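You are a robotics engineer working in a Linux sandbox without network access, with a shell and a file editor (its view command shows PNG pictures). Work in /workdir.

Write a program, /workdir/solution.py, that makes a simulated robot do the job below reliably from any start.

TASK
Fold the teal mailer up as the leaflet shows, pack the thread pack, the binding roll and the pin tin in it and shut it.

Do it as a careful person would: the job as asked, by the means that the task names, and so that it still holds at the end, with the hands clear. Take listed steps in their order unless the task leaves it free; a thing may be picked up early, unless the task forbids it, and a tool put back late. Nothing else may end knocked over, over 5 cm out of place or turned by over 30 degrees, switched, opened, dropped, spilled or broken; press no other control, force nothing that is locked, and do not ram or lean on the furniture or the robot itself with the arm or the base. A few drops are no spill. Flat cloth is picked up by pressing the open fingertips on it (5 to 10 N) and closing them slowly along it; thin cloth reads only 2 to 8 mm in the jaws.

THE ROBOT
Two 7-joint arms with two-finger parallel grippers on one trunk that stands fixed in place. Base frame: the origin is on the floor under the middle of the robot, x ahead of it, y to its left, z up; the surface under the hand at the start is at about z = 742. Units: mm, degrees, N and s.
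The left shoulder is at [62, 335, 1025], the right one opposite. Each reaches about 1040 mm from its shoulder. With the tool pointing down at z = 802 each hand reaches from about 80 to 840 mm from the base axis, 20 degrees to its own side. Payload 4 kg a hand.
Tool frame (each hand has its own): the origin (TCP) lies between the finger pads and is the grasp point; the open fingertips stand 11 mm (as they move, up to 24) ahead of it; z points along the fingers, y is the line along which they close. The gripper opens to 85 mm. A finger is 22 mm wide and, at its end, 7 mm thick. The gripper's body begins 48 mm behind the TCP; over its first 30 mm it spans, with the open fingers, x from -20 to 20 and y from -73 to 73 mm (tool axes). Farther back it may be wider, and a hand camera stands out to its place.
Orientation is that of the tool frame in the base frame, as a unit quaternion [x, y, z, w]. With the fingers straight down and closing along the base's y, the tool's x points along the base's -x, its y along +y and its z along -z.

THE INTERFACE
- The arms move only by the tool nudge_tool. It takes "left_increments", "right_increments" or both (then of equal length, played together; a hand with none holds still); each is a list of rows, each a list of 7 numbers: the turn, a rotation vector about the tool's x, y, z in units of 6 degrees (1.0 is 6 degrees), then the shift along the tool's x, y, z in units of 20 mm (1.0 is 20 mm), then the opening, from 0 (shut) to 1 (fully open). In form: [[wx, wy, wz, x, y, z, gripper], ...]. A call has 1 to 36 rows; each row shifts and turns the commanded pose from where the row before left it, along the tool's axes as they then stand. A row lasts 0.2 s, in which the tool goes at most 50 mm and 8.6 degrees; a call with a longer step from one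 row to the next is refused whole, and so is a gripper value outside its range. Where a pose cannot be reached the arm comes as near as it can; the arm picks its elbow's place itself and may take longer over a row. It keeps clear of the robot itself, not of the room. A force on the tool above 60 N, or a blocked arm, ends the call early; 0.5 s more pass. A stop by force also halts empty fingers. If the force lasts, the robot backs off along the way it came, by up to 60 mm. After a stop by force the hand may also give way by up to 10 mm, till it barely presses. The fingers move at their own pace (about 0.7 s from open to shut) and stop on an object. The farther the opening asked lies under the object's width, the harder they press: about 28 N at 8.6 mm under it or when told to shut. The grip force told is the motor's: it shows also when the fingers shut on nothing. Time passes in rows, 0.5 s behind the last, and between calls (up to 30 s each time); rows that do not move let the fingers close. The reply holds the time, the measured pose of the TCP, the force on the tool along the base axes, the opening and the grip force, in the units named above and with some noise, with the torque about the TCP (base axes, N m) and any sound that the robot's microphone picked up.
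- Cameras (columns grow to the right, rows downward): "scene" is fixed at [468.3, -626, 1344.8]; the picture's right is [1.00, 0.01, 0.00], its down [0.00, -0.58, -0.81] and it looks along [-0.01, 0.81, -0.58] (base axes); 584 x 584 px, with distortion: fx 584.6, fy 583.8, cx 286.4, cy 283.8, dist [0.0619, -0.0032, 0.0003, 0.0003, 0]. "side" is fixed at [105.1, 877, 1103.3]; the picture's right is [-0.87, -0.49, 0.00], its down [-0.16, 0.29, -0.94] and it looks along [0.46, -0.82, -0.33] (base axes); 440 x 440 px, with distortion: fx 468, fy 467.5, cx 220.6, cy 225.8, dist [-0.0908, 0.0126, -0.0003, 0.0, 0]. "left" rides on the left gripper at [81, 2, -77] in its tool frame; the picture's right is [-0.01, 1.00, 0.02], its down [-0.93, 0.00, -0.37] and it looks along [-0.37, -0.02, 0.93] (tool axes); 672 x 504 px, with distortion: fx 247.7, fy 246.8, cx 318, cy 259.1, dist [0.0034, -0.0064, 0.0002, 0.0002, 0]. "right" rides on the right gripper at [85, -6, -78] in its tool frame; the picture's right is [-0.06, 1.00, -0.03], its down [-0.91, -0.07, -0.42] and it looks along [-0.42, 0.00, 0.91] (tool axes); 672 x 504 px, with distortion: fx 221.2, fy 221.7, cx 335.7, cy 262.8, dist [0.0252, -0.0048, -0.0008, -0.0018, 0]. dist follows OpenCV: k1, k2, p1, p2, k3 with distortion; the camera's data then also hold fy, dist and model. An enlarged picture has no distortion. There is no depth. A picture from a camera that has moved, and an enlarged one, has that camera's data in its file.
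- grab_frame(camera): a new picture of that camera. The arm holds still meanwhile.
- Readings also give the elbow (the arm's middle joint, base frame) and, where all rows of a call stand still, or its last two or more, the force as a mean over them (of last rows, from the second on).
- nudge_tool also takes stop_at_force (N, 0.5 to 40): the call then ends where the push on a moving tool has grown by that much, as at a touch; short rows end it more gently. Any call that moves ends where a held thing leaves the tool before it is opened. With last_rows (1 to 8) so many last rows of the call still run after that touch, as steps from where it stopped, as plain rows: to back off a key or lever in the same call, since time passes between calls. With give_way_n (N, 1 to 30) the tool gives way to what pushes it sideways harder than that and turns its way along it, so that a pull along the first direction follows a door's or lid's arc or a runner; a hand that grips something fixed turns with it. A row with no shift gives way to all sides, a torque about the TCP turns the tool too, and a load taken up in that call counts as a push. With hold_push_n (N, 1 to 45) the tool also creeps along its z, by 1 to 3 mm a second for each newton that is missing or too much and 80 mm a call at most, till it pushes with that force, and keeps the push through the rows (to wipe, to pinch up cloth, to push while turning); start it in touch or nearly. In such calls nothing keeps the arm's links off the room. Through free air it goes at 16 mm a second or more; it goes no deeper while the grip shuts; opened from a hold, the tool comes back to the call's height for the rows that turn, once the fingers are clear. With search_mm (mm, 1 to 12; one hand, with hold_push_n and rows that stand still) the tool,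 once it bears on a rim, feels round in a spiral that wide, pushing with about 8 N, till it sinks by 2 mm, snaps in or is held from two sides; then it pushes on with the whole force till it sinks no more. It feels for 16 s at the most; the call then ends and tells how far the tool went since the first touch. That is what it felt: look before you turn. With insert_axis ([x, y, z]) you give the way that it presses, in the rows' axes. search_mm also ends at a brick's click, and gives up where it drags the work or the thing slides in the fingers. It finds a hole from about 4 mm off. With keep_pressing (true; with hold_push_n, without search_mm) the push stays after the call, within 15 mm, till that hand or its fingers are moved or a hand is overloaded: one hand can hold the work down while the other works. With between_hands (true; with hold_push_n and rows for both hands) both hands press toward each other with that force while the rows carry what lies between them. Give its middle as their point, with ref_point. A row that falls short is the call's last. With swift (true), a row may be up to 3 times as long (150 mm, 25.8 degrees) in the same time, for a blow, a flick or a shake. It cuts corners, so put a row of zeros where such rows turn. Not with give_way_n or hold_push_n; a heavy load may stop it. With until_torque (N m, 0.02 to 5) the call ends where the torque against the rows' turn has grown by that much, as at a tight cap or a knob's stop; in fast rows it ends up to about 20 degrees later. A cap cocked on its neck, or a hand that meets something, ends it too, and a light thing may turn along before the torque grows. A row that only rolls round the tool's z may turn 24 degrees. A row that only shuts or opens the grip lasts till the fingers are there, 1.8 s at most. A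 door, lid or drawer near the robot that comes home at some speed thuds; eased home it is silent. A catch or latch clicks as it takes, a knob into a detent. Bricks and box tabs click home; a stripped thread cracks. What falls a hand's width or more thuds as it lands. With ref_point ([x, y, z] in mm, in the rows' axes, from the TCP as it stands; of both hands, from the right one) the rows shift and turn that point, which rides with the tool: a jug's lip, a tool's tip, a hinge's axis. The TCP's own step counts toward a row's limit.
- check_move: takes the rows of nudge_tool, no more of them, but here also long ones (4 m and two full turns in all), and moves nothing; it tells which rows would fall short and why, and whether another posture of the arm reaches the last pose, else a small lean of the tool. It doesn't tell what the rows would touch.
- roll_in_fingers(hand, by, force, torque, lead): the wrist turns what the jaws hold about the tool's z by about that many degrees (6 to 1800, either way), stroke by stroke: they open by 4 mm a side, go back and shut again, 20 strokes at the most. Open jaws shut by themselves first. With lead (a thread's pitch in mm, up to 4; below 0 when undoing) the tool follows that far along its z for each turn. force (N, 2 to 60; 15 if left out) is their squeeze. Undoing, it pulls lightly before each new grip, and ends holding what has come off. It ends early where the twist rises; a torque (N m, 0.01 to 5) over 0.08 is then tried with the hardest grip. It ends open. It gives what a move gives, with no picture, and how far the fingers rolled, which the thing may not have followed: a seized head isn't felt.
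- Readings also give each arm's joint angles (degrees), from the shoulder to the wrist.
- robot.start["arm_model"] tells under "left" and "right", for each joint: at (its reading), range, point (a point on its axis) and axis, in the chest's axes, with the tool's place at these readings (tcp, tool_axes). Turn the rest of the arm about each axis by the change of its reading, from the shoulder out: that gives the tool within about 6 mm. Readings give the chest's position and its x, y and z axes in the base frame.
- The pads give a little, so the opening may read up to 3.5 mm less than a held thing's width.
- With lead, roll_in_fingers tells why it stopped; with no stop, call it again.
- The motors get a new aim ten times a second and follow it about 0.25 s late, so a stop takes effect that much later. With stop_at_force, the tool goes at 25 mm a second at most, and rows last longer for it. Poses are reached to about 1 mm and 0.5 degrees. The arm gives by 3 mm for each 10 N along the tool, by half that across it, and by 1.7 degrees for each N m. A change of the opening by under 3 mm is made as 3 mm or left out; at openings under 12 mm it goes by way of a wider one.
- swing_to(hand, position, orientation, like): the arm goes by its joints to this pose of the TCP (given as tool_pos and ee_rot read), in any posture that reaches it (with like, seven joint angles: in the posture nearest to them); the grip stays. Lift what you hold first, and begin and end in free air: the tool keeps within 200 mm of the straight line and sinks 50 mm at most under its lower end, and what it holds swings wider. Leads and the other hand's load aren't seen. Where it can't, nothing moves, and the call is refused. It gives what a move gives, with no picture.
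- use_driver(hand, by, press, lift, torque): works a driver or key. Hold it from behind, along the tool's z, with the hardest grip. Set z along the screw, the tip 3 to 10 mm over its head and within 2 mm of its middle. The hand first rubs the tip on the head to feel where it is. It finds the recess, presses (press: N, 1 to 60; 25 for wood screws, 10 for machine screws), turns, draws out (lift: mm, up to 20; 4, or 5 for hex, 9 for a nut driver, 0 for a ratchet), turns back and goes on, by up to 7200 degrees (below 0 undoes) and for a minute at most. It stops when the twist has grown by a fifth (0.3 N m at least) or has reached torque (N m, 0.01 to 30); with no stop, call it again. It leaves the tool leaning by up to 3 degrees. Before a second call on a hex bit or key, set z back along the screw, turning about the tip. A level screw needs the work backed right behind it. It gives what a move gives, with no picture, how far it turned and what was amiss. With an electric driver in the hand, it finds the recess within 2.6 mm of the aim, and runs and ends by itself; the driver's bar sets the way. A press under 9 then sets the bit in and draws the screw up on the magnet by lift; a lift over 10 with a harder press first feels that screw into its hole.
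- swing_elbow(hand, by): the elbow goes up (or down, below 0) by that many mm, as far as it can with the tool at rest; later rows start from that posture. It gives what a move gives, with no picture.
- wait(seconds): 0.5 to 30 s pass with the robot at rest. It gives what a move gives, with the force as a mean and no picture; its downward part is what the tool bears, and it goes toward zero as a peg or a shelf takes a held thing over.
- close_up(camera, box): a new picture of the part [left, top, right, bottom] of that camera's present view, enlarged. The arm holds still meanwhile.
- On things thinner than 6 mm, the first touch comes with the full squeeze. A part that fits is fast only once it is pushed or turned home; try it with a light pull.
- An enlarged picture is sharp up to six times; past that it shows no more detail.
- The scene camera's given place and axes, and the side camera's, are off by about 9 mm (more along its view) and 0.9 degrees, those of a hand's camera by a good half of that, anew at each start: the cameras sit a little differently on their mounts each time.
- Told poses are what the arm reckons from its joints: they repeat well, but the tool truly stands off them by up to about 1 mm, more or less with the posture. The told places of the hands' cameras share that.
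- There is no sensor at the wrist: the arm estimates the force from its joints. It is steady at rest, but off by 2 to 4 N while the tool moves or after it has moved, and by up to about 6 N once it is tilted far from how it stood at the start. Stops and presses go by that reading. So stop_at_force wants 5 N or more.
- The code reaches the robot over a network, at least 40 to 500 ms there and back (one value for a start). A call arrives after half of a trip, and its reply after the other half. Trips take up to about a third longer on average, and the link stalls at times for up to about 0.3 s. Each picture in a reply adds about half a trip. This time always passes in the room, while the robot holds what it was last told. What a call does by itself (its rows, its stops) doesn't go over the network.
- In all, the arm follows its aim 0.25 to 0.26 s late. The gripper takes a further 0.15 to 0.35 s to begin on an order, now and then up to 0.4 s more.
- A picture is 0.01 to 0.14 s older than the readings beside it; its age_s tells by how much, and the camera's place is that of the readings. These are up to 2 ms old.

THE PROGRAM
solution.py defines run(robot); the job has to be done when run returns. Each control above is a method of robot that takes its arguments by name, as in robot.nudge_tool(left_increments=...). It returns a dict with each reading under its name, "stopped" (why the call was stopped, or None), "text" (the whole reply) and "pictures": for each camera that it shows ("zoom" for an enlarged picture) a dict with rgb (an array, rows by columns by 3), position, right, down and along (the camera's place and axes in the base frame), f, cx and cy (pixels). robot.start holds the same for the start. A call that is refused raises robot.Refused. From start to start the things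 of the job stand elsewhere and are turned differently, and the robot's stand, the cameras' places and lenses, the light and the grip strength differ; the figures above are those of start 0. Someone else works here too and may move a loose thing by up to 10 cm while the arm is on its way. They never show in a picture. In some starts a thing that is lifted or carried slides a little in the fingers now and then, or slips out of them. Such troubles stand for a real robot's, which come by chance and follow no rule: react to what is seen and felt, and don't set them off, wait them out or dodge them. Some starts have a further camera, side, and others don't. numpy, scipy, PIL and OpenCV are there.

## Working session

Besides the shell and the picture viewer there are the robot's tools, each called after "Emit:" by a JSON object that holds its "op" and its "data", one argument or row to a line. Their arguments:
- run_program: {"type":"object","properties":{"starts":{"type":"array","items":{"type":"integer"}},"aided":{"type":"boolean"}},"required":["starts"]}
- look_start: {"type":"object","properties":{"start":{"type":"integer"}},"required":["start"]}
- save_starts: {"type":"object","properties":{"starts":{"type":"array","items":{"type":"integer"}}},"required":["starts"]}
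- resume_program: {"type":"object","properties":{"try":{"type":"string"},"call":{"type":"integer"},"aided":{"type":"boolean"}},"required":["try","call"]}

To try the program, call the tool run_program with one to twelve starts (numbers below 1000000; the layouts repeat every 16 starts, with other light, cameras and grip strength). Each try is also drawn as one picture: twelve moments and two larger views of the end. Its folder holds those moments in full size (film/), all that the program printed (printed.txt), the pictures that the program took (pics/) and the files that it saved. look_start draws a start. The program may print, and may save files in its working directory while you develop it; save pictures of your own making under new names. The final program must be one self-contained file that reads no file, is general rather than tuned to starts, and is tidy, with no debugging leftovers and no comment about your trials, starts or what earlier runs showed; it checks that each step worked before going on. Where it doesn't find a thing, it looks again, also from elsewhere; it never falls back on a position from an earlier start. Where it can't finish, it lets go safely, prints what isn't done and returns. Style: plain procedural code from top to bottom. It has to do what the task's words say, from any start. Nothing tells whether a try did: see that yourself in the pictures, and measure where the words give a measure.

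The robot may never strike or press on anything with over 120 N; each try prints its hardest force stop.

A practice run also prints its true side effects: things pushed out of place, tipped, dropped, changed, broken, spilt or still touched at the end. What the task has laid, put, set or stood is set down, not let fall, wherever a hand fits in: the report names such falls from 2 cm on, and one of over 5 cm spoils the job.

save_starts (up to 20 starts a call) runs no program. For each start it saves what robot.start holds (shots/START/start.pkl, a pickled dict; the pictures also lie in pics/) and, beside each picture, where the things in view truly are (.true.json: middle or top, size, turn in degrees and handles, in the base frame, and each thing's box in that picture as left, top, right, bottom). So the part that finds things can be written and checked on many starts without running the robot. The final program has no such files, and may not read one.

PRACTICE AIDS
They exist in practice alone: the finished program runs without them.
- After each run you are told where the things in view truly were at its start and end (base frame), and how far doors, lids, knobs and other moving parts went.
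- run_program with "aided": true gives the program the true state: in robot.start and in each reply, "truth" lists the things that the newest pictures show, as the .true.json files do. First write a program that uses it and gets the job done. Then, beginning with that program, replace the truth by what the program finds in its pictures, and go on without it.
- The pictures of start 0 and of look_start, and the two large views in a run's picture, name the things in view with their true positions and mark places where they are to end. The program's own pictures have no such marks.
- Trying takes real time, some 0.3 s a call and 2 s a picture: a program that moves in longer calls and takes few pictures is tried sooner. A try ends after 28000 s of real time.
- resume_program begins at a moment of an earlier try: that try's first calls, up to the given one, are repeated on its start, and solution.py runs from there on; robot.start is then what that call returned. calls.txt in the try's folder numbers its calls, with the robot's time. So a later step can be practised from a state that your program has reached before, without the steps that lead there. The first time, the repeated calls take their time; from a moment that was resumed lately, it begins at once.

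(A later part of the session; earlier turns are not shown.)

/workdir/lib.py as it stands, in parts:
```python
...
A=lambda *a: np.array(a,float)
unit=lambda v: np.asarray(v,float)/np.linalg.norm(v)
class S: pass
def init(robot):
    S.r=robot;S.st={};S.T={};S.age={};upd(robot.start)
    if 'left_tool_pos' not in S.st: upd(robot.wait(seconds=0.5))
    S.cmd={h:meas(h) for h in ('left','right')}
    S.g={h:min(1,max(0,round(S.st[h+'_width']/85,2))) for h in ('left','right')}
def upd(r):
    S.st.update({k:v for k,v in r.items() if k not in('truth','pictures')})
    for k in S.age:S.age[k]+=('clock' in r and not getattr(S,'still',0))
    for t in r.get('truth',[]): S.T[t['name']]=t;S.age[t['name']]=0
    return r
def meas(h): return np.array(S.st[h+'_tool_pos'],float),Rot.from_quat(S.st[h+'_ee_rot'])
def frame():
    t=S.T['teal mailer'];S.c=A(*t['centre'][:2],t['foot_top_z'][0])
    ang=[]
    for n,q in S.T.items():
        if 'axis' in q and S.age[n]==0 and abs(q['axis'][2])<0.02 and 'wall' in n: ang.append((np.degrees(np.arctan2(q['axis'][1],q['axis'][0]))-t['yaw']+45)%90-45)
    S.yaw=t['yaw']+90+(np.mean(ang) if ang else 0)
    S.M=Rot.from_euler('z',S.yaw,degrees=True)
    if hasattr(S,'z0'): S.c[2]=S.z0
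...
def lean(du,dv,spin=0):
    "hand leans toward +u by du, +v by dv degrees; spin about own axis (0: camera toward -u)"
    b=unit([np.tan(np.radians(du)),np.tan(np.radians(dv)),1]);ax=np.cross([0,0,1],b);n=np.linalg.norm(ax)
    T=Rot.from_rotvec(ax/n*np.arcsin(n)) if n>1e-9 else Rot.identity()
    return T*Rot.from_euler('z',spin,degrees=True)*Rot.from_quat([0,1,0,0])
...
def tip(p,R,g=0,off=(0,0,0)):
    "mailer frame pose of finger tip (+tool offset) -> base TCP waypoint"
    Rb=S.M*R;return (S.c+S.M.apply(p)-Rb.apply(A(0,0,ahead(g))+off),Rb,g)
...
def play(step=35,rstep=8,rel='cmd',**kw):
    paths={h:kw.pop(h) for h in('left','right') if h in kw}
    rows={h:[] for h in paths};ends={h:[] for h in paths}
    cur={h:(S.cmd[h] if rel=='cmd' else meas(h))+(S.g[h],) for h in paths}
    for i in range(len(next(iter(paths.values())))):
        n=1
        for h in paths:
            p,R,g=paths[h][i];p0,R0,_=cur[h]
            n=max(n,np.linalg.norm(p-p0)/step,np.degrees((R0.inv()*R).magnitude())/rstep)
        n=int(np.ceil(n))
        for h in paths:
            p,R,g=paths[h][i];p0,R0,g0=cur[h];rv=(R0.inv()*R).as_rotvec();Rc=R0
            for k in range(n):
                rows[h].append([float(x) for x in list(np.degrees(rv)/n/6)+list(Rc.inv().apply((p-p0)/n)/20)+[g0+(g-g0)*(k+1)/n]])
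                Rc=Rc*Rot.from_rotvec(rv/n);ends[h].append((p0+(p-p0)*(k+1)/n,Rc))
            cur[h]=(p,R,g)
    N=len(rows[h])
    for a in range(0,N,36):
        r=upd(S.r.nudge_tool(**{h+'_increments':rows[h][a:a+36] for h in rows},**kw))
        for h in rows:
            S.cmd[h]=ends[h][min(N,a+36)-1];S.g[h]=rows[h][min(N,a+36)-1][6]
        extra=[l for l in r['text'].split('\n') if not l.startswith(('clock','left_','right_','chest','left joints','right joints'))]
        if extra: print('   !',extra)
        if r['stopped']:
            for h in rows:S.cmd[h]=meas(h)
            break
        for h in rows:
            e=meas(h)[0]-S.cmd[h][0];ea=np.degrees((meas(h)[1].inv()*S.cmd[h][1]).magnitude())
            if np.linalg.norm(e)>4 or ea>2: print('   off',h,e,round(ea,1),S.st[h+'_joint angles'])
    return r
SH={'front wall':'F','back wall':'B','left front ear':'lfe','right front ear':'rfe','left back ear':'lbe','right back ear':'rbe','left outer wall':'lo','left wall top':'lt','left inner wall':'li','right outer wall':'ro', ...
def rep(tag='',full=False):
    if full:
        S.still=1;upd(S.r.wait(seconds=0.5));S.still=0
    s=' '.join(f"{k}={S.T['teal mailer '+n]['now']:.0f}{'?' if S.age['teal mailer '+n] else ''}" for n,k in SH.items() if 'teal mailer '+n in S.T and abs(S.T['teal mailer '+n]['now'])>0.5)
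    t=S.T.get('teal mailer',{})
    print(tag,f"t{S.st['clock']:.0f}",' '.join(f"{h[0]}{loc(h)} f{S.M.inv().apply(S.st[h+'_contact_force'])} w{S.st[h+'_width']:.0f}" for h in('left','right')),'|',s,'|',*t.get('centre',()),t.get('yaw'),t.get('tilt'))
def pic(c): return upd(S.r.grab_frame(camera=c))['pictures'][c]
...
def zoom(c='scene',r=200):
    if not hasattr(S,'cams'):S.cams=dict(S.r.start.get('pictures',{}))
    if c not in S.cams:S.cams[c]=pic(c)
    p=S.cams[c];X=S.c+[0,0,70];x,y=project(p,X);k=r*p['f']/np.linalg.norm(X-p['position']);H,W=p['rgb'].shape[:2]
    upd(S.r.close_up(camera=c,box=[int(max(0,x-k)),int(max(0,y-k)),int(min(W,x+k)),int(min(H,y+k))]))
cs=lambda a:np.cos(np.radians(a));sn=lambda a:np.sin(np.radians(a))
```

```bash
cd /workdir; ./last zoom 2 550
```

```text
/workdir/runs/004_start9
[437. 127. 734.] 0.0
above t4 l[34.3 59.4 12.2] f[-0.4  0.2  0.8] w0 r[-137.5  -50.1    9.5] f[-0.7  0.2  3.1] w0 |  | 437.0 127.0 735.0 -90.0 0
   ! ["stopped in row 6 (left hand): the force on the tool changed by as much as was asked; the commanded pose now lies on the row's line, as far along as the tool got"]
Ltouch t6 l[35.3 60.1  6.7] f[-0.5 -1.5  5.8] w0 r[-137.3  -50.1   10. ] f[-0.7  0.1  3. ] w0 |  | 437.0 127.0 735.0 -90.0 0
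 t8 l[35.3 60.1  6.6] f[-0.5 -1.8  5.9] w0 r[-137.3  -50.1   10. ] f[-0.9  0.1  3. ] w0 |  | 437.0 127.0 735.0 -90.0 0
   ! ["stopped in row 15 (right hand): the force on the tool changed by as much as was asked; the commanded pose now lies on the row's line, as far along as the tool got"]
Rtouch t12 l[35.3 60.1  6.9] f[-0.2 -2.   4.6] w0 r[-137.7  -49.9   -0.5] f[-1.1  0.9  2.5] w0 |  | 437.0 127.0 735.0 -90.0 0
 t13 l[35.3 60.1  7. ] f[-0.3 -1.8  4.6] w0 r[-137.6  -49.8   -0.5] f[-0.8  1.1  2.1] w0 |  | 437.0 127.0 735.0 -90.0 0
zero t14 l[35.3 60.1  7. ] f[-0.3 -1.8  4.5] w0 r[-137.6  -49.8   -0.5] f[-1.   1.1  2.1] w0 |  | 437.0 127.0 735.0 -90.0 0
zero t15 l[35.3 60.1  7. ] f[-0.3 -1.8  4.5] w0 r[-137.6  -49.8   -0.5] f[-0.9  1.1  2.1] w0 |  | 437.0 127.0 735.0 -90.0 0
up t16 l[35.3 60.1  7. ] f[-0.4 -1.8  4.6] w0 r[-137.4  -49.9    0.8] f[-1.8  1.7  2.4] w0 |  | 437.0 127.0 735.0 -90.0 0
up t18 l[35.3 60.1  7. ] f[-0.4 -1.7  4.5] w0 r[-137.4  -49.9    0.7] f[-1.8  1.7  2.3] w0 |  | 437.0 127.0 735.0 -90.0 0
up t19 l[35.3 60.1  7. ] f[-0.4 -1.7  4.5] w0 r[-137.7  -49.7    1.6] f[-1.7  1.6  1.6] w0 |  | 437.0 127.0 735.0 -90.0 0
Ldown t20 l[35.3 60.1  6.6] f[-0.7 -1.7  6. ] w0 r[-137.7  -49.8    1.5] f[-1.6  1.7  1.8] w0 |  | 437.0 127.0 735.0 -90.0 0
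Ldown t21 l[35.3 60.1  6.2] f[-1.  -1.6  7.5] w0 r[-137.7  -49.8    1.5] f[-1.7  1.7  1.7] w0 |  | 437.0 127.0 735.0 -90.0 0
Ldown t22 l[35.4 59.9  6.1] f[-1.  -1.4  8.1] w0 r[-137.8  -49.8    1.5] f[-1.7  1.6  1.7] w0 |  | 437.0 127.0 735.0 -90.0 0
push t25 l[36.1 60.1  6.1] f[ 0.3 -1.6  7.8] w0 r[-125.7  -50.4    1.5] f[-1.9  2.5  1.3] w0 |  | 439.0 127.0 735.0 -89.0 0
10 t28 l[36.2 60.1  6. ] f[ 0.2 -1.6  7.9] w0 r[-125.5  -50.    11.3] f[0.1 1.5 1. ] w0 |  | 439.0 127.0 735.0 -89.0 0
20 t30 l[36.2 60.1  6. ] f[ 0.2 -1.6  7.9] w0 r[-123.   -50.1   21. ] f[-1.4  1.3 -1.2] w0 |  | 439.0 127.0 735.0 -89.0 0
30 t32 l[36.2 60.1  6. ] f[ 0.2 -1.6  7.9] w0 r[-119.   -50.    30.4] f[-0.3 -0.1  1.1] w0 |  | 439.0 127.0 735.0 -89.0 0
40 t33 l[36.2 60.1  6. ] f[ 0.1 -1.5  7.9] w0 r[-113.   -49.7   36.7] f[-0.9  0.2  0.4] w0 |  | 439.0 127.0 735.0 -89.0 0
50 t35 l[36.2 60.1  6. ] f[ 0.2 -1.5  7.9] w0 r[-107.2  -50.3   36.4] f[-1.  -1.  -0.4] w0 |  | 439.0 127.0 735.0 -89.0 0
60 t37 l[36.2 60.1  6. ] f[ 0.2 -1.5  7.9] w0 r[-98.2 -50.   36.9] f[-1.7  1.1 -0.1] w0 |  | 439.0 127.0 735.0 -89.0 0
70 t38 l[36.2 60.1  6. ] f[ 0.2 -1.5  8. ] w0 r[-89.1 -50.2  37.1] f[-1.2  1.7  1.1] w0 |  | 439.0 127.0 735.0 -89.0 0
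80 t40 l[36.2 60.1  6. ] f[ 0.2 -1.6  7.9] w0 r[-79.7 -50.1  37. ] f[-0.7  1.1  2.4] w0 |  | 439.0 127.0 735.0 -89.0 0
90 t42 l[36.2 60.1  6. ] f[ 0.2 -1.5  7.9] w0 r[-69.9 -49.4  36.7] f[-0.5 -0.1  1.4] w0 |  | 439.0 127.0 735.0 -89.0 0
100 t44 l[36.2 60.1  6. ] f[ 0.4 -1.6  7.8] w0 r[-59.1 -50.5  37. ] f[0.  1.7 1.7] w0 |  | 439.0 127.0 735.0 -89.0 0
110 t45 l[36.2 60.1  6. ] f[ 0.3 -1.5  7.8] w0 r[-50.1 -49.7  36.2] f[-1.2  1.9 -0.4] w0 |  | 439.0 127.0 735.0 -89.0 0
120 t47 l[36.2 60.1  6. ] f[ 0.2 -1.5  7.8] w0 r[-40.9 -50.1  37. ] f[-0.6  2.   1.6] w0 |  | 439.0 127.0 735.0 -89.0 0
back t53 l[36.2 60.1  6. ] f[ 0.2 -1.5  7.8] w0 r[-139.4  -50.3   39.9] f[-0.9  0.8  0.7] w0 |  | 439.0 127.0 735.0 -89.0 0
 t64 l[36.1 60.1  6. ] f[ 0.1 -1.5  7.9] w0 r[-139.3  -50.3   39.9] f[-0.9  0.9  0.8] w0 |  | 439.0 127.0 735.0 -89.0 0
```

View /workdir/pics/a.jpg

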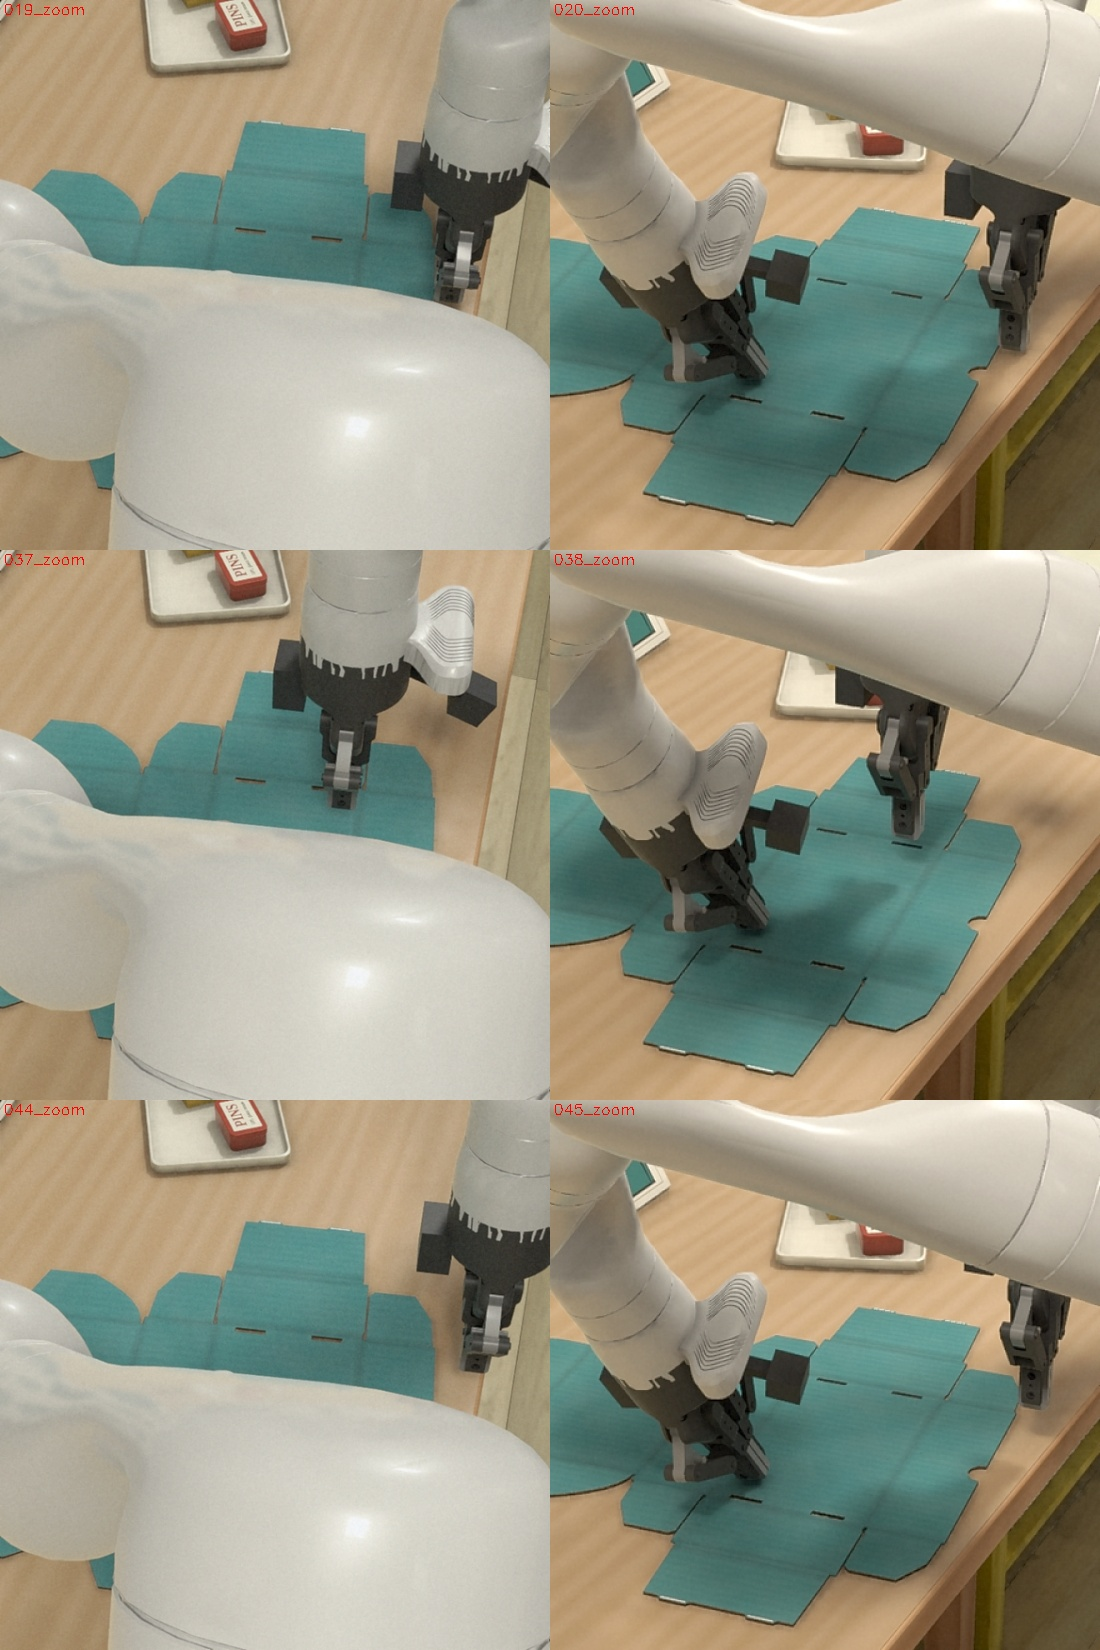

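```bash
cd /workdir; python3 - <<'E'
s=open('lib.py').read()
s=s.replace("class S: pass","""class S: pass
import builtins
def print(*a):
    with open('log.txt','a') as f: builtins.print(*a,file=f)""")
s=s.replace("if extra: print('   !',extra)","if extra: print('   !',[e[:50] if 'as was asked' in e else e for e in extra])")
s+='''
def swing(h,wp,like=None):
    kw={} if like is None else {'like':[float(x) for x in like]}
    r=upd(S.r.swing_to(hand=h,position=[float(x) for x in wp[0]],orientation=[float(x) for x in wp[1].as_quat()],**kw));S.cmd[h]=wp[:2]
    print('swing',h,meas(h)[0]-wp[0],S.st[h+'_joint angles'],r['stopped'])
def shift(h,d,g=None): return (S.cmd[h][0]+S.M.apply(d),S.cmd[h][1],S.g[h] if g is None else g)
'''
open('lib.py','w').write(s)
s=open('last').read()
s=s.replace("print(open(d+'/printed.txt').read()[-9000:])","[print(open(x).read()[-9000:]) for x in glob.glob(d+'/**/log.txt',recursive=True)]")
open('last','w').write(s)
E
cat > e1.py <<'E'
def run(robot):
    init(robot);frame();print(S.c,S.yaw)
    RL=lean(10,0,180);RR=lean(-8,0,-90)
    swing('left',tip(A(35,60,250),RL,1),[20,20,0,90,0,70,20])
    swing('right',tip(A(-100,-200,250),lean(0,0,90),1),[-30,20,0,90,0,70,100])
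    RR=lean(-8,0,-90)
    swing('right',tip(A(-100,-200,250),RR,1),[-30,20,0,90,0,70,-40])
    play(left=[tip(A(40,-25,150),RL,1),tip(A(40,-25,8),RL,1)],right=[tip(A(-132,-30,150),RR),tip(A(-132,-30,8),RR)]);rep('above')
    play(left=[tip(A(40,-25,-2),RL,1)],step=2);rep('Ltouch')
    play(right=[tip(A(-132,-30,0),RR)],step=2);rep('Rtouch')
    play(right=[tip(A(-122,-30,0.5),RR)],step=2);rep('push',1)
    zoom('side')
    for a in (5,10,20,30,60,90,110):
        play(right=[tip(A(-59-7-56*cs(b),-30,1+min(57*sn(b),35)),RR) for b in(a-2,a)],step=3);rep(a)
        if a>=30:
            rep('',1);play(right=[tip(A(-130,-30,10),RR)],step=10);rep('back',1)
    upd(robot.wait(seconds=10));rep()
    zoom('side')
E
./mk e1.py
```

```text
(no output)
```

Emit:
{"op": "run_program", "data": {
  "starts": [9],
  "aided": true
}}

```text
start 9: the program ran to its end; ended at 86 s after 30 calls; force stops 0; side effects: kit is still touched; picture: runs/005_start9/film.png
truly, at the start (base frame, mm): teal mailer middle [437.0, 127.0, 735.0], turned -90.0 degrees; thread pack middle [554.0, -288.0, 750.0], turned -147.0 degrees; teal mailer inside top [441.0, 127.0, 737.0], turned -90.0 degrees; binding roll middle [571.0, -364.0, 752.0], turned -133.0 degrees; pin tin middle [522.0, -218.0, 748.0], turned -62.0 degrees; teal mailer back wall middle [526.0, 128.0, 735.0], turned to -0.0 degrees (shut 90.0, open 0.0); teal mailer right back ear middle [524.0, 7.0, 735.0], turned to 0.0 degrees (shut 90.0, open 0.0); order tray middle [567.0, -289.0, 740.0], turned -164.0 degrees; teal mailer lid middle [612.0, 128.0, 735.0], turned to -0.0 degrees (shut 90.0, open 0.0); teal mailer right lid wing middle [614.0, 19.0, 735.0], turned to 0.0 degrees (shut 90.0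, open 0.0); teal mailer right outer wall middle [437.0, -1.0, 735.0], turned to -0.0 degrees (shut 90.0, open 0.0); teal mailer right wall top middle [437.0, -34.0, 735.0], turned to 0.0 degrees (shut 90.0, open 0.0); teal mailer tuck flap middle [696.0, 128.0, 735.0], turned to -0.0 degrees (shut 90.0, open 0.0); teal mailer left back ear middle [524.0, 249.0, 735.0], turned to 0.0 degrees (shut 90.0, open 0.0); teal mailer right inner wall middle [437.0, -66.0, 735.0], turned to 0.0 degrees (shut 90.0, open 0.0); teal mailer left lid wing middle [613.0, 237.0, 735.0], turned to 0.0 degrees (shut 90.0, open 0.0)
truly, at the end (base frame, mm): teal mailer middle [437.0, 127.0, 735.0], turned -90.0 degrees; thread pack middle [554.0, -288.0, 750.0], turned -147.0 degrees; teal mailer inside top [441.0, 127.0, 737.0], turned -90.0 degrees; binding roll middle [571.0, -364.0, 752.0], turned -133.0 degrees; pin tin middle [522.0, -218.0, 748.0], turned -62.0 degrees; teal mailer back wall middle [526.0, 127.0, 735.0], turned to 0.0 degrees (shut 90.0, open 0.0); teal mailer front wall middle [349.0, 127.0, 735.0], turned to -0.0 degrees (shut 90.0, open 0.0); teal mailer right back ear middle [525.0, 6.0, 735.0], turned to 0.0 degrees (shut 90.0, open 0.0); teal mailer right front ear middle [351.0, 6.0, 735.0], turned to 0.0 degrees (shut 90.0, open 0.0); teal mailer right outer wall middle [438.0, -1.0, 735.0], turned to 0.0 degrees (shut 90.0, open 0.0); teal mailer lid middle [613.0, 128.0, 735.0], turned to -0.0 degrees (shut 90.0, open 0.0); teal mailer right wall top middle [438.0, -34.0, 735.0], turned to -0.0 degrees (shut 90.0, open 0.0); teal mailer left back ear middle [524.0, 248.0, 735.0], turned to 0.0 degrees (shut 90.0, open 0.0); teal mailer right lid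 wing middle [614.0, 19.0, 735.0], turned to 0.0 degrees (shut 90.0, open 0.0); teal mailer left outer wall middle [437.0, 255.0, 735.0], turned to 0.0 degrees (shut 90.0, open 0.0); teal mailer left front ear middle [350.0, 248.0, 735.0], turned to 0.0 degrees (shut 90.0, open 0.0)
truly, parts that move: teal mailer back wall turns from 90 (shut) to 0 (open) degrees: -0 at the start, -0 to -0 on the way, 0 at the end; teal mailer right back ear turns from 90 (shut) to 0 (open) degrees: 0 at the start, 0 to 0 on the way, 0 at the end; teal mailer lid turns from 90 (shut) to 0 (open) degrees: -0 at the start, -0 to -0 on the way, -0 at the end; teal mailer right lid wing turns from 90 (shut) to 0 (open) degrees: 0 at the start, 0 to 0 on the way, 0 at the end; teal mailer right outer wall turns from 90 (shut) to 0 (open) degrees: -0 at the start, -0 to -0 on the way, 0 at the end; teal mailer right wall top turns from 90 (shut) to 0 (open) degrees: 0 at the start, 0 to 0 on the way, -0 at the end; teal mailer tuck flap turns from 90 (shut) to 0 (open) degrees: -0 at the start, -0 to -0 on the way, -0 at the end; teal mailer left back ear turns from 90 (shut) to 0 (open) degrees: 0 at the start, 0 to 0 on the way, 0 at the end
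```

```bash
cd /workdir; ./last zoom 2 450
```

```text
/workdir/runs/005_start9
[437. 127. 734.] 0.0
swing left [-0.5 -0.3 -0. ] [29.7, 27.5, 20.3, 82.1, -11.3, 82.1, -8.0] None
swing right [-0.2 -0.1 -0.2] [-7.2, 50.9, -99.6, 100.3, 49.9, 91.0, 173.5] None
swing right [ 0.1 -0.2  0.3] [0.0, 17.6, -60.5, 106.0, 25.0, 63.2, 20.1] None
above t24 l[ 39.5 -25.3   7.2] f[-0.5  0.4  3.4] w85 r[-132.8  -29.9    7.7] f[1.  1.5 1.4] w0 |  | 437.0 127.0 735.0 -90.0 0
   off left [-0.3 -0.5  5.8] 0.2 [33.7, 50.4, 13.4, 90.5, -18.7, 50.7, -10.9]
Ltouch t26 l[ 39.7 -25.5   3.8] f[-5.8  3.7 15. ] w86 r[-132.4  -29.9    8.4] f[0.3 1.2 1. ] w0 |  | 437.0 127.0 735.0 -90.0 0
Rtouch t27 l[ 39.7 -25.5   3.8] f[-5.8  3.7 14.9] w86 r[-132.3  -30.3    0.1] f[0.2 0.1 2.6] w0 |  | 437.0 127.0 735.0 -90.0 0
push t31 l[ 39.8 -25.6   3.8] f[-5.5  3.5 15. ] w86 r[-121.9  -30.1    1.4] f[-2.1  1.5  1.4] w0 |  | 437.0 127.0 735.0 -90.0 0
5 t33 l[ 39.9 -25.6   3.8] f[-5.5  3.4 15. ] w86 r[-121.3  -30.5    6.3] f[-1.4 -0.8  1.8] w0 |  | 437.0 127.0 735.0 -90.0 0
10 t34 l[ 39.9 -25.6   3.8] f[-5.5  3.4 15. ] w86 r[-121.1  -30.    11.6] f[-0.6  1.4 -0.1] w0 |  | 437.0 127.0 735.0 -90.0 0
20 t36 l[ 39.9 -25.7   3.8] f[-5.5  3.4 15. ] w86 r[-118.9  -30.5   21.1] f[0.  1.4 1.5] w0 |  | 437.0 127.0 735.0 -90.0 0
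30 t38 l[ 39.9 -25.7   3.8] f[-5.4  3.5 14.9] w86 r[-114.8  -30.4   29.9] f[-0.1  0.9  0. ] w0 |  | 437.0 127.0 735.0 -90.0 0
 t39 l[ 39.9 -25.7   3.8] f[-5.4  3.4 15. ] w86 r[-115.   -30.3   29.8] f[ 0.   0.9 -0.1] w0 |  | 437.0 127.0 735.0 -90.0 0
back t42 l[ 40.  -25.7   3.8] f[-5.3  3.4 14.9] w86 r[-130.3  -30.4   10.6] f[0.2 2.6 4.5] w0 |  | 437.0 127.0 735.0 -90.0 0
60 t46 l[ 40.  -25.7   3.8] f[-5.2  3.3 14.8] w86 r[-94.6 -30.5  36.8] f[-2.3  1.6  0.5] w0 |  | 437.0 127.0 735.0 -90.0 0
 t48 l[ 40.  -25.7   3.8] f[-5.2  3.3 14.8] w86 r[-94.6 -30.3  37. ] f[-2.4  1.6  0.6] w0 |  | 437.0 127.0 735.0 -90.0 0
back t51 l[ 40.1 -25.7   3.8] f[-5.2  3.3 14.8] w86 r[-130.3  -30.    10.7] f[0.6 0.5 2.4] w0 |  | 437.0 127.0 735.0 -90.0 0
90 t57 l[ 40.1 -25.8   3.8] f[-5.1  3.1 14.7] w86 r[-67.3 -30.1  35.6] f[-0.8  1.1  1.4] w0 |  | 437.0 127.0 735.0 -90.0 0
 t58 l[ 40.1 -25.8   3.8] f[-5.1  3.1 14.7] w86 r[-67.4 -30.1  35.6] f[-0.7  1.2  1.4] w0 |  | 437.0 127.0 735.0 -90.0 0
back t62 l[ 40.2 -25.8   3.8] f[-5.   3.1 14.7] w86 r[-131.4  -30.2    9.6] f[ 0.3 -0.1  2.3] w0 |  | 437.0 127.0 735.0 -90.0 0
110 t69 l[ 40.2 -25.8   3.8] f[-5.   3.  14.7] w86 r[-48.6 -30.1  35.6] f[-2.   1.   0.9] w0 |  | 437.0 127.0 735.0 -90.0 0
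 t70 l[ 40.2 -25.8   3.8] f[-4.9  3.  14.7] w86 r[-47.9 -30.1  35.6] f[-2.3  1.1  0.6] w0 |  | 437.0 127.0 735.0 -90.0 0
back t74 l[ 40.2 -25.7   3.8] f[-4.8  2.9 14.7] w86 r[-132.1  -30.6    9.4] f[0.6 0.7 3.3] w0 |  | 437.0 127.0 735.0 -90.0 0
 t85 l[ 40.3 -25.7   3.8] f[-4.8  2.9 14.7] w86 r[-132.   -30.6    9.4] f[0.5 0.7 3.3] w0 |  | 437.0 127.0 735.0 -90.0 0
```

View /workdir/pics/a.jpg

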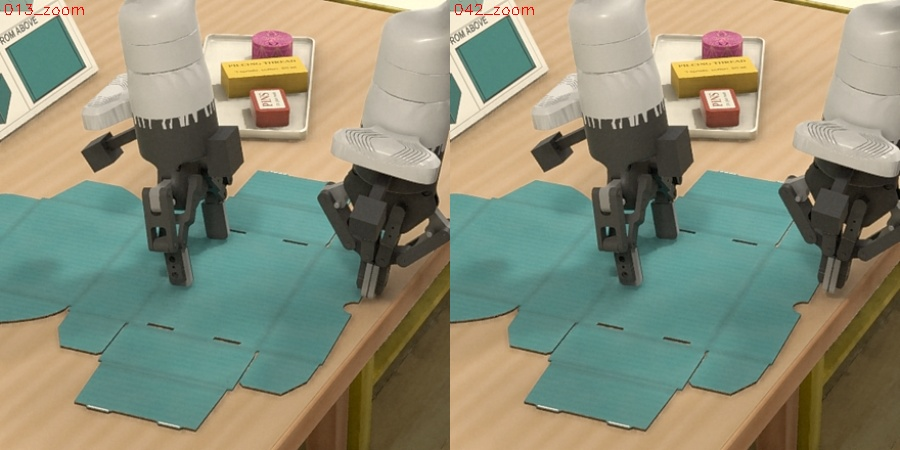

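```bash
cd /workdir; cat runs/005_start9/calls.txt | head -9; cat >> lib.py <<'E'
def ang(k):
    n=[a for a,b in SH.items() if b==k][0];return S.T.get('teal mailer '+n,{}).get('now',0)
E
cat > e1.py <<'E'
def run(robot):
    init(robot);upd(robot.wait(seconds=0.5));frame();print(S.c,S.yaw)
    def attempt(du,push):
        RR=lean(du,0,-90);print('lean',du,push)
        off=A(0,7,0)*np.sign(RR.apply([0,1,0])[0])
        P=lambda u,z: tip(A(u,-30,z),RR,0,off)
        play(right=[P(-124,8)],step=10)
        play(right=[P(-124,-1.5)],step=2);rep('Rtouch')
        play(right=[P(-118.5,-1)],step=2);rep('push')
        play(right=[P(-118.5+push,-.5)],step=2);rep('push')
        for a in (3,6,12,20):
            play(right=[P(-59-(59.5-push)*cs(a),57*sn(a))],step=2);rep(a)
        rep('',1)
        return P
    for du,push in ((0,2),(3,2),(0,4),(3,4),(-3,4)):
        P=attempt(du,push)
        if ang('F')>10:break
    else:return
    for a in (30,60,90,110,120):
        play(right=[P(-59-max(35/np.tan(np.radians(b)),-99)-1.5 if b>45 else -59-50*cs(b),min(35,45*sn(b))) for b in range(20,a+1,10)],step=6)
        rep(a,1);play(right=[P(-125,5)],step=10);rep('back',1)
    upd(robot.wait(seconds=10));rep()
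    zoom('side')
E
./mk e1.py
```

```text
1 8.6 s swing_to
2 11.8 s swing_to
3 20.6 s swing_to
4 23.7 s nudge_tool
5 25.6 s nudge_tool
6 27.3 s nudge_tool
7 29.4 s nudge_tool
8 30.9 s wait
9 31.3 s close_up
```

Emit:
{"op": "resume_program", "data": {
  "try": "005_start9",
  "call": 5,
  "aided": true
}}

```text
start 9: the program ran to its end; ended at 95 s after 46 calls; force stops 0; side effects: kit is still touched; picture: runs/006_start9/film.png
truly, at the start (base frame, mm): teal mailer middle [437.0, 127.0, 735.0], turned -90.0 degrees; thread pack middle [554.0, -288.0, 750.0], turned -147.0 degrees; teal mailer inside top [441.0, 127.0, 737.0], turned -90.0 degrees; binding roll middle [571.0, -364.0, 752.0], turned -133.0 degrees; pin tin middle [522.0, -218.0, 748.0], turned -62.0 degrees; teal mailer back wall middle [526.0, 128.0, 735.0], turned to -0.0 degrees (shut 90.0, open 0.0); teal mailer right back ear middle [524.0, 7.0, 735.0], turned to 0.0 degrees (shut 90.0, open 0.0); order tray middle [567.0, -289.0, 740.0], turned -164.0 degrees; teal mailer lid middle [612.0, 128.0, 735.0], turned to -0.0 degrees (shut 90.0, open 0.0); teal mailer right lid wing middle [614.0, 19.0, 735.0], turned to 0.0 degrees (shut 90.0, open 0.0); teal mailer right outer wall middle [437.0, -1.0, 735.0], turned to -0.0 degrees (shut 90.0, open 0.0); teal mailer right wall top middle [437.0, -34.0, 735.0], turned to 0.0 degrees (shut 90.0, open 0.0); teal mailer tuck flap middle [696.0, 128.0, 735.0], turned to -0.0 degrees (shut 90.0, open 0.0); teal mailer left back ear middle [524.0, 249.0, 735.0], turned to 0.0 degrees (shut 90.0, open 0.0); teal mailer right inner wall middle [437.0, -66.0, 735.0], turned to 0.0 degrees (shut 90.0, open 0.0); teal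 mailer left lid wing middle [613.0, 237.0, 735.0], turned to 0.0 degrees (shut 90.0, open 0.0)
truly, at the end (base frame, mm): teal mailer middle [438.0, 127.0, 735.0], turned -90.0 degrees; thread pack middle [554.0, -288.0, 750.0], turned -147.0 degrees; teal mailer inside top [442.0, 127.0, 737.0], turned -90.0 degrees; binding roll middle [571.0, -364.0, 752.0], turned -133.0 degrees; pin tin middle [522.0, -218.0, 748.0], turned -62.0 degrees; teal mailer back wall middle [527.0, 127.0, 735.0], turned to -0.0 degrees (shut 90.0, open 0.0); teal mailer front wall middle [350.0, 127.0, 736.0], turned to 0.8 degrees (shut 90.0, open 0.0); teal mailer right back ear middle [526.0, 6.0, 735.0], turned to 0.0 degrees (shut 90.0, open 0.0); teal mailer right front ear middle [352.0, 6.0, 736.0], turned to -0.1 degrees (shut 90.0, open 0.0); teal mailer right outer wall middle [439.0, -1.0, 735.0], turned to 0.3 degrees (shut 90.0, open 0.0); teal mailer lid middle [614.0, 127.0, 735.0], turned to 0.1 degrees (shut 90.0, open 0.0); teal mailer right wall top middle [439.0, -34.0, 735.0], turned to -0.0 degrees (shut 90.0, open 0.0); teal mailer left back ear middle [525.0, 248.0, 735.0], turned to 0.0 degrees (shut 90.0, open 0.0); teal mailer right lid wing middle [615.0, 19.0, 735.0], turned to 0.0 degrees (shut 90.0, open 0.0); teal mailer left outer wall middle [438.0, 255.0, 735.0], turned to 0.3 degrees (shut 90.0, open 0.0); teal mailer left front ear middle [351.0, 248.0, 736.0], turned to -0.1 degrees (shut 90.0, open 0.0)
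truly, parts that move: teal mailer back wall turns from 90 (shut) to 0 (open) degrees: -0 at the start, -0 to 2.8 on the way, -0 at the end; teal mailer right back ear turns from 90 (shut) to 0 (open) degrees: 0 at the start, 0 to 0 on the way, 0 at the end; teal mailer lid turns from 90 (shut) to 0 (open) degrees: -0 at the start, -0 to 0.1 on the way, 0.1 at the end; teal mailer right lid wing turns from 90 (shut) to 0 (open) degrees: 0 at the start, 0 to 0 on the way, 0 at the end; teal mailer right outer wall turns from 90 (shut) to 0 (open) degrees: -0 at the start, -0 to 0.5 on the way, 0.3 at the end; teal mailer right wall top turns from 90 (shut) to 0 (open) degrees: 0 at the start, 0 to 0 on the way, -0 at the end; teal mailer tuck flap turns from 90 (shut) to 0 (open) degrees: -0 at the start, -0 to -0 on the way, -0 at the end; teal mailer left back ear turns from 90 (shut) to 0 (open) degrees: 0 at the start, 0 to 0 on the way, 0 at the end
```

```bash
cd /workdir; ./last zoom 2 450
```

```text
/workdir/runs/006_start9
[437. 127. 734.] 0.0
lean 0 2
Rtouch t30 l[ 39.4 -25.6   4.1] f[-5.7  3.6 14.9] w86 r[-130.7  -29.8   -0.2] f[0.3 1.1 4.8] w0 |  | 437.0 127.0 735.0 -90.0 0
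push t32 l[ 39.4 -25.6   4.1] f[-5.7  3.6 14.8] w86 r[-125.6  -30.2   -0.4] f[-2.3  0.5  3.8] w0 |  | 437.0 127.0 735.0 -90.0 0
push t33 l[ 39.4 -25.6   4.1] f[-5.7  3.5 14.9] w86 r[-124.2  -30.    -0.2] f[-1.4  1.1  2.4] w0 |  | 437.0 127.0 735.0 -90.0 0
3 t34 l[ 39.4 -25.6   4.1] f[-5.7  3.5 14.9] w86 r[-123.   -29.8    3.4] f[-0.8  1.6 -0.2] w0 |  | 437.0 127.0 735.0 -90.0 0
6 t36 l[ 39.4 -25.6   4.1] f[-5.6  3.6 14.9] w86 r[-123.9  -30.     5.8] f[-0.4  1.4 -1.2] w0 |  | 437.0 127.0 735.0 -90.0 0
12 t37 l[ 39.4 -25.6   4.1] f[-5.6  3.6 14.9] w86 r[-122.2  -30.4   12.4] f[ 0.   2.  -0.5] w0 |  | 437.0 127.0 735.0 -90.0 0
20 t39 l[ 39.5 -25.6   4.1] f[-5.6  3.5 14.9] w86 r[-120.2  -30.    20.1] f[-0.7  1.6  0.6] w0 |  | 437.0 127.0 735.0 -90.0 0
 t40 l[ 39.5 -25.6   4.1] f[-5.6  3.5 14.8] w86 r[-120.3  -30.    19.8] f[-0.6  1.6  0.6] w0 |  | 437.0 127.0 735.0 -90.0 0
lean 3 2
Rtouch t43 l[ 39.5 -25.7   4.1] f[-5.5  3.5 14.8] w86 r[-131.3  -30.    -0.3] f[ 2.4 -0.2  4.5] w0 |  | 437.0 127.0 735.0 -90.0 0
push t45 l[ 39.5 -25.7   4.1] f[-5.5  3.5 14.8] w86 r[-125.8  -30.7   -0.4] f[-1.   0.8  0.3] w0 |  | 437.0 127.0 735.0 -90.0 0
push t46 l[ 39.5 -25.7   4.1] f[-5.4  3.5 14.8] w86 r[-123.9  -30.4   -0.3] f[-0.6  0.5 -0.2] w0 |  | 437.0 127.0 735.0 -90.0 0
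3 t48 l[ 39.5 -25.7   4.1] f[-5.3  3.4 14.7] w86 r[-123.5  -30.     4.1] f[ 0.3  2.5 -0.2] w0 |  | 437.0 127.0 735.0 -90.0 0
6 t49 l[ 39.6 -25.7   4.1] f[-5.3  3.4 14.7] w86 r[-123.9  -30.6    6.1] f[0.6 2.2 0.2] w0 |  | 437.0 127.0 735.0 -90.0 0
12 t50 l[ 39.6 -25.7   4.1] f[-5.3  3.4 14.7] w86 r[-122.7  -30.2   12.5] f[0.5 0.2 0.1] w0 |  | 437.0 127.0 735.0 -90.0 0
20 t52 l[ 39.6 -25.7   4.1] f[-5.3  3.4 14.6] w86 r[-120.5  -29.7   19.6] f[ 0.5 -0.3 -0.9] w0 |  | 437.0 127.0 735.0 -90.0 0
 t54 l[ 39.6 -25.7   4.1] f[-5.3  3.3 14.6] w86 r[-120.6  -29.8   19.6] f[ 0.6 -0.3 -0.8] w0 |  | 437.0 127.0 735.0 -90.0 0
lean 0 4
Rtouch t57 l[ 39.6 -25.7   4.1] f[-5.2  3.3 14.5] w86 r[-131.3  -29.7   -0.6] f[-0.4  2.   4.6] w0 |  | 437.0 127.0 735.0 -90.0 0
push t58 l[ 39.7 -25.7   4.1] f[-5.3  3.2 14.9] w86 r[-126.9  -30.3   -0.4] f[-2.9  1.1  2.9] w0 |  | 437.0 127.0 735.0 -90.0 0
push t60 l[ 39.7 -25.8   4.1] f[-4.9  3.2 14.4] w86 r[-123.1  -30.    -0.3] f[-4.3  1.4  2.2] w0 |  | 437.0 127.0 735.0 -90.0 0
3 t61 l[ 40.3 -25.7   4. ] f[-4.9  1.6 13.9] w86 r[-122.3  -30.2    2.6] f[-3.7  0.9 -0.6] w0 | F=2 | 438.0 127.0 736.0 -90.0 0
6 t62 l[ 40.5 -25.7   4.1] f[-4.8  1.6 14.1] w86 r[-122.   -30.1    6.1] f[-2.4  0.9 -1.6] w0 | F=2 B=1 | 438.0 127.0 736.0 -90.0 1
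12 t64 l[ 40.8 -25.7   4.3] f[-4.1  1.5 13.5] w86 r[-121.2  -30.    11.5] f[-2.5 -0.1 -3.5] w0 | F=3 B=3 | 438.0 127.0 738.0 -90.0 3
20 t66 l[ 40.8 -25.7   3.9] f[-4.2  2.  13.8] w86 r[-118.7  -30.    19.8] f[-1.1  0.5 -0.3] w0 | F=1 | 438.0 127.0 735.0 -90.0 0
 t67 l[ 40.8 -25.7   3.9] f[-4.1  1.9 13.8] w86 r[-119.   -30.    19.4] f[-1.   0.6 -0.5] w0 | F=1 | 438.0 127.0 735.0 -90.0 0
lean 3 4
Rtouch t70 l[ 40.8 -25.7   3.9] f[-4.1  1.8 13.7] w86 r[-131.3  -30.4   -0.5] f[2.  1.  3.4] w0 | F=1 | 438.0 127.0 735.0 -90.0 0
push t72 l[ 40.8 -25.7   3.9] f[-4.1  1.8 13.7] w86 r[-126.2  -30.5   -0.5] f[0.  1.2 0.2] w0 | F=1 | 438.0 127.0 735.0 -90.0 0
push t74 l[ 40.8 -25.7   3.9] f[-4.   1.9 13.7] w86 r[-122.1  -29.8    0.3] f[0.4 0.3 1.8] w0 | F=1 | 438.0 127.0 735.0 -90.0 0
3 t75 l[ 40.8 -25.7   3.9] f[-4.   1.8 13.7] w86 r[-122.4  -29.8    4.2] f[1.1 0.  0.1] w0 | F=1 | 438.0 127.0 735.0 -90.0 0
6 t76 l[ 40.8 -25.7   3.9] f[-4.1  1.8 13.9] w86 r[-121.8  -29.9    6.3] f[0.7 0.4 1.9] w0 | F=1 | 438.0 127.0 735.0 -90.0 0
12 t78 l[ 40.8 -25.7   3.9] f[-4.1  1.9 13.8] w86 r[-121.6  -29.9   12. ] f[1.5 1.2 0. ] w0 | F=1 | 438.0 127.0 735.0 -90.0 0
20 t79 l[ 40.8 -25.7   3.9] f[-4.2  1.8 13.8] w86 r[-118.8  -30.6   19.7] f[-1.1 -0.1  0.4] w0 | F=1 | 438.0 127.0 735.0 -90.0 0
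 t81 l[ 41.  -25.8   3.8] f[-4.1  1.8 13.8] w86 r[-118.9  -30.4   19.5] f[-1.  -0.1  0.3] w0 | F=1 | 438.0 127.0 735.0 -90.0 0
lean -3 4
Rtouch t84 l[ 41.  -25.8   3.8] f[-4.1  1.9 13.8] w86 r[-132.   -30.    -0.4] f[0.3 0.2 7.2] w0 | F=1 | 438.0 127.0 735.0 -90.0 0
push t86 l[ 41.  -25.8   3.8] f[-4.1  1.9 13.8] w86 r[-127.2  -29.8   -0.5] f[-2.5  0.4  3.2] w0 | F=1 | 438.0 127.0 735.0 -90.0 0
push t87 l[ 41.  -25.8   3.8] f[-4.1  1.9 13.8] w86 r[-122.7  -30.5   -0.4] f[-1.7 -0.9  2.7] w0 | F=1 | 438.0 127.0 735.0 -90.0 0
3 t88 l[ 41.  -25.8   3.8] f[-4.2  1.9 13.9] w86 r[-122.3  -29.9    2.9] f[-1.3  0.4  0.9] w0 | F=1 | 438.0 127.0 735.0 -90.0 0
6 t90 l[ 41.  -25.8   3.8] f[-4.1  1.8 13.8] w86 r[-123.2  -30.1    5.5] f[-0.3  0.1  0.8] w0 | F=1 | 438.0 127.0 735.0 -90.0 0
12 t91 l[ 41.  -25.8   3.8] f[-4.2  1.9 13.8] w86 r[-121.4  -29.9   11. ] f[ 0.7  0.9 -1.8] w0 | F=1 | 438.0 127.0 735.0 -90.0 0
20 t93 l[ 41.  -25.8   3.8] f[-4.1  1.9 13.8] w86 r[-119.3  -30.    19.3] f[ 0.5  4.5 -0.6] w0 | F=1 | 438.0 127.0 735.0 -90.0 0
 t94 l[ 41.  -25.8   3.8] f[-4.1  1.9 13.8] w86 r[-119.5  -30.    19.1] f[ 0.5  4.5 -0.7] w0 | F=1 | 438.0 127.0 735.0 -90.0 0
```

```bash
cd /workdir; python3 - <<'E'
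s=open('lib.py').read()
s=s.replace("""for h in('left','right')),'|',s,'|',*t.get('centre',()),t.get('yaw'),t.get('tilt'))""","""for h in getattr(S,'moved',('left','right'))),'|',s,'|',*[int(x) for x in t.get('centre',[])+[t.get('yaw',0),t.get('tilt',0)]])""")
s=s.replace("    rows={h:[] for h in paths};","    S.moved=list(paths)\n    rows={h:[] for h in paths};")
open('lib.py','w').write(s)
s=open('e1.py').read()
s=s.replace("    def attempt","    RL=lean(15,0,180);play(left=[shift('left',[0,0,15]),tip(A(-15,-25,12),RL,1),tip(A(-15,-25,-3),RL,1)],step=5);rep()\n    def attempt")
s=s.replace("((0,2),(3,2),(0,4),(3,4),(-3,4))","((0,5),(0,7))")
s=s.replace("for a in (3,6,12,20)","for a in (6,12,20)")
open('e1.py','w').write(s)
E
./mk e1.py
```

```text
(no output)
```

Emit:
{"op": "resume_program", "data": {
  "try": "005_start9",
  "call": 4,
  "aided": true
}}

```text
start 9: the program ran to its end; ended at 55 s after 18 calls; force stops 0; side effects: kit is still touched; picture: runs/007_start9/film.png
truly, at the start (base frame, mm): teal mailer middle [437.0, 127.0, 735.0], turned -90.0 degrees; thread pack middle [554.0, -288.0, 750.0], turned -147.0 degrees; teal mailer inside top [441.0, 127.0, 737.0], turned -90.0 degrees; binding roll middle [571.0, -364.0, 752.0], turned -133.0 degrees; pin tin middle [522.0, -218.0, 748.0], turned -62.0 degrees; teal mailer back wall middle [526.0, 128.0, 735.0], turned to -0.0 degrees (shut 90.0, open 0.0); teal mailer right back ear middle [524.0, 7.0, 735.0], turned to 0.0 degrees (shut 90.0, open 0.0); order tray middle [567.0, -289.0, 740.0], turned -164.0 degrees; teal mailer lid middle [612.0, 128.0, 735.0], turned to -0.0 degrees (shut 90.0, open 0.0); teal mailer right lid wing middle [614.0, 19.0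, 735.0], turned to 0.0 degrees (shut 90.0, open 0.0); teal mailer right outer wall middle [437.0, -1.0, 735.0], turned to -0.0 degrees (shut 90.0, open 0.0); teal mailer right wall top middle [437.0, -34.0, 735.0], turned to 0.0 degrees (shut 90.0, open 0.0); teal mailer tuck flap middle [696.0, 128.0, 735.0], turned to -0.0 degrees (shut 90.0, open 0.0); teal mailer left back ear middle [524.0, 249.0, 735.0], turned to 0.0 degrees (shut 90.0, open 0.0); teal mailer right inner wall middle [437.0, -66.0, 735.0], turned to 0.0 degrees (shut 90.0, open 0.0); teal mailer left lid wing middle [613.0, 237.0, 735.0], turned to 0.0 degrees (shut 90.0, open 0.0)
truly, at the end (base frame, mm): teal mailer middle [437.0, 127.0, 735.0], turned -90.0 degrees; thread pack middle [554.0, -288.0, 750.0], turned -147.0 degrees; teal mailer inside top [441.0, 127.0, 737.0], turned -90.0 degrees; binding roll middle [571.0, -364.0, 752.0], turned -133.0 degrees; pin tin middle [522.0, -218.0, 748.0], turned -62.0 degrees; teal mailer front wall middle [349.0, 127.0, 735.0], turned to 0.0 degrees (shut 90.0, open 0.0); teal mailer right outer wall middle [437.0, -1.0, 735.0], turned to 0.0 degrees (shut 90.0, open 0.0); teal mailer right front ear middle [350.0, 6.0, 735.0], turned to 0.0 degrees (shut 90.0, open 0.0); teal mailer back wall middle [526.0, 128.0, 735.0], turned to 0.0 degrees (shut 90.0, open 0.0); teal mailer right wall top middle [438.0, -34.0, 735.0], turned to -0.0 degrees (shut 90.0, open 0.0); teal mailer right back ear middle [525.0, 6.0, 735.0], turned to 0.0 degrees (shut 90.0, open 0.0); teal mailer left outer wall middle [437.0, 255.0, 735.0], turned to 0.0 degrees (shut 90.0, open 0.0); teal mailer left front ear middle [349.0, 248.0, 735.0], turned to 0.0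 degrees (shut 90.0, open 0.0); teal mailer right inner wall middle [438.0, -66.0, 735.0], turned to -0.0 degrees (shut 90.0, open 0.0); teal mailer left back ear middle [524.0, 249.0, 735.0], turned to 0.0 degrees (shut 90.0, open 0.0); teal mailer left wall top middle [437.0, 288.0, 735.0], turned to -0.0 degrees (shut 90.0, open 0.0)
truly, parts that move: teal mailer back wall turns from 90 (shut) to 0 (open) degrees: -0 at the start, -0 to -0 on the way, 0 at the end; teal mailer right back ear turns from 90 (shut) to 0 (open) degrees: 0 at the start, 0 to 0 on the way, 0 at the end; teal mailer lid turns from 90 (shut) to 0 (open) degrees: -0 at the start, -0 to -0 on the way, -0 at the end; teal mailer right lid wing turns from 90 (shut) to 0 (open) degrees: 0 at the start, 0 to 0 on the way, 0 at the end; teal mailer right outer wall turns from 90 (shut) to 0 (open) degrees: -0 at the start, -0 to -0 on the way, 0 at the end; teal mailer right wall top turns from 90 (shut) to 0 (open) degrees: 0 at the start, 0 to 0 on the way, -0 at the end; teal mailer tuck flap turns from 90 (shut) to 0 (open) degrees: -0 at the start, -0 to -0 on the way, -0 at the end; teal mailer left back ear turns from 90 (shut) to 0 (open) degrees: 0 at the start, 0 to 0 on the way, 0 at the end
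```

```bash
cd /workdir; ./last zoom 2 450
```

```text
/workdir/runs/007_start9
[437. 127. 734.] 0.0
   off left [ 0.2 -1.   7.7] 0.5 [35.2, 48.8, 12.8, 96.2, -20.5, 51.2, -10.8]
 t29 l[-14.8 -26.    4.7] f[-4.5  0.9 21.3] w86 |  | 437 127 735 -90 0
lean 0 5
Rtouch t33 r[-131.2  -30.4   -0.6] f[-0.3  1.5  3.8] w0 |  | 437 127 735 -90 0
push t34 r[-125.4  -30.6   -0.5] f[-2.2  1.8  0.8] w0 |  | 437 127 735 -90 0
push t36 r[-121.1  -30.     2.3] f[-2.9  1.7  4.3] w0 |  | 437 127 735 -90 0
6 t37 r[-120.3  -31.     6.7] f[ 0.4  2.3 -0.1] w0 |  | 437 127 735 -90 0
12 t39 r[-119.1  -30.8   13.1] f[-0.6  2.6  0.6] w0 |  | 437 127 735 -90 0
20 t40 r[-116.4  -30.3   20.1] f[-0.6  2.   1.9] w0 |  | 437 127 735 -90 0
 t42 r[-116.9  -30.3   20.3] f[-0.7  2.   1.9] w0 |  | 437 127 735 -90 0
lean 0 7
Rtouch t45 r[-130.5  -31.    -0.5] f[-0.9  0.6  0.9] w0 |  | 437 127 735 -90 0
push t47 r[-126.   -30.    -0.1] f[-1.1 -0.5  0. ] w0 |  | 437 127 735 -90 0
push t48 r[-119.1  -29.9    2.2] f[-3.9  2.   2.2] w0 |  | 437 127 735 -90 0
6 t50 r[-118.2  -30.6    6.6] f[-0.7 -0.1 -1.3] w0 |  | 437 127 735 -90 0
12 t52 r[-116.4  -29.7   12.5] f[-1.4 -0.4 -0.2] w0 |  | 437 127 735 -90 0
20 t54 r[-114.5  -30.3   20.4] f[-1.5  1.5  0.5] w0 |  | 437 127 735 -90 0
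 t55 r[-114.8  -30.3   20.3] f[-1.6  1.5  0.5] w0 |  | 437 127 735 -90 0
```

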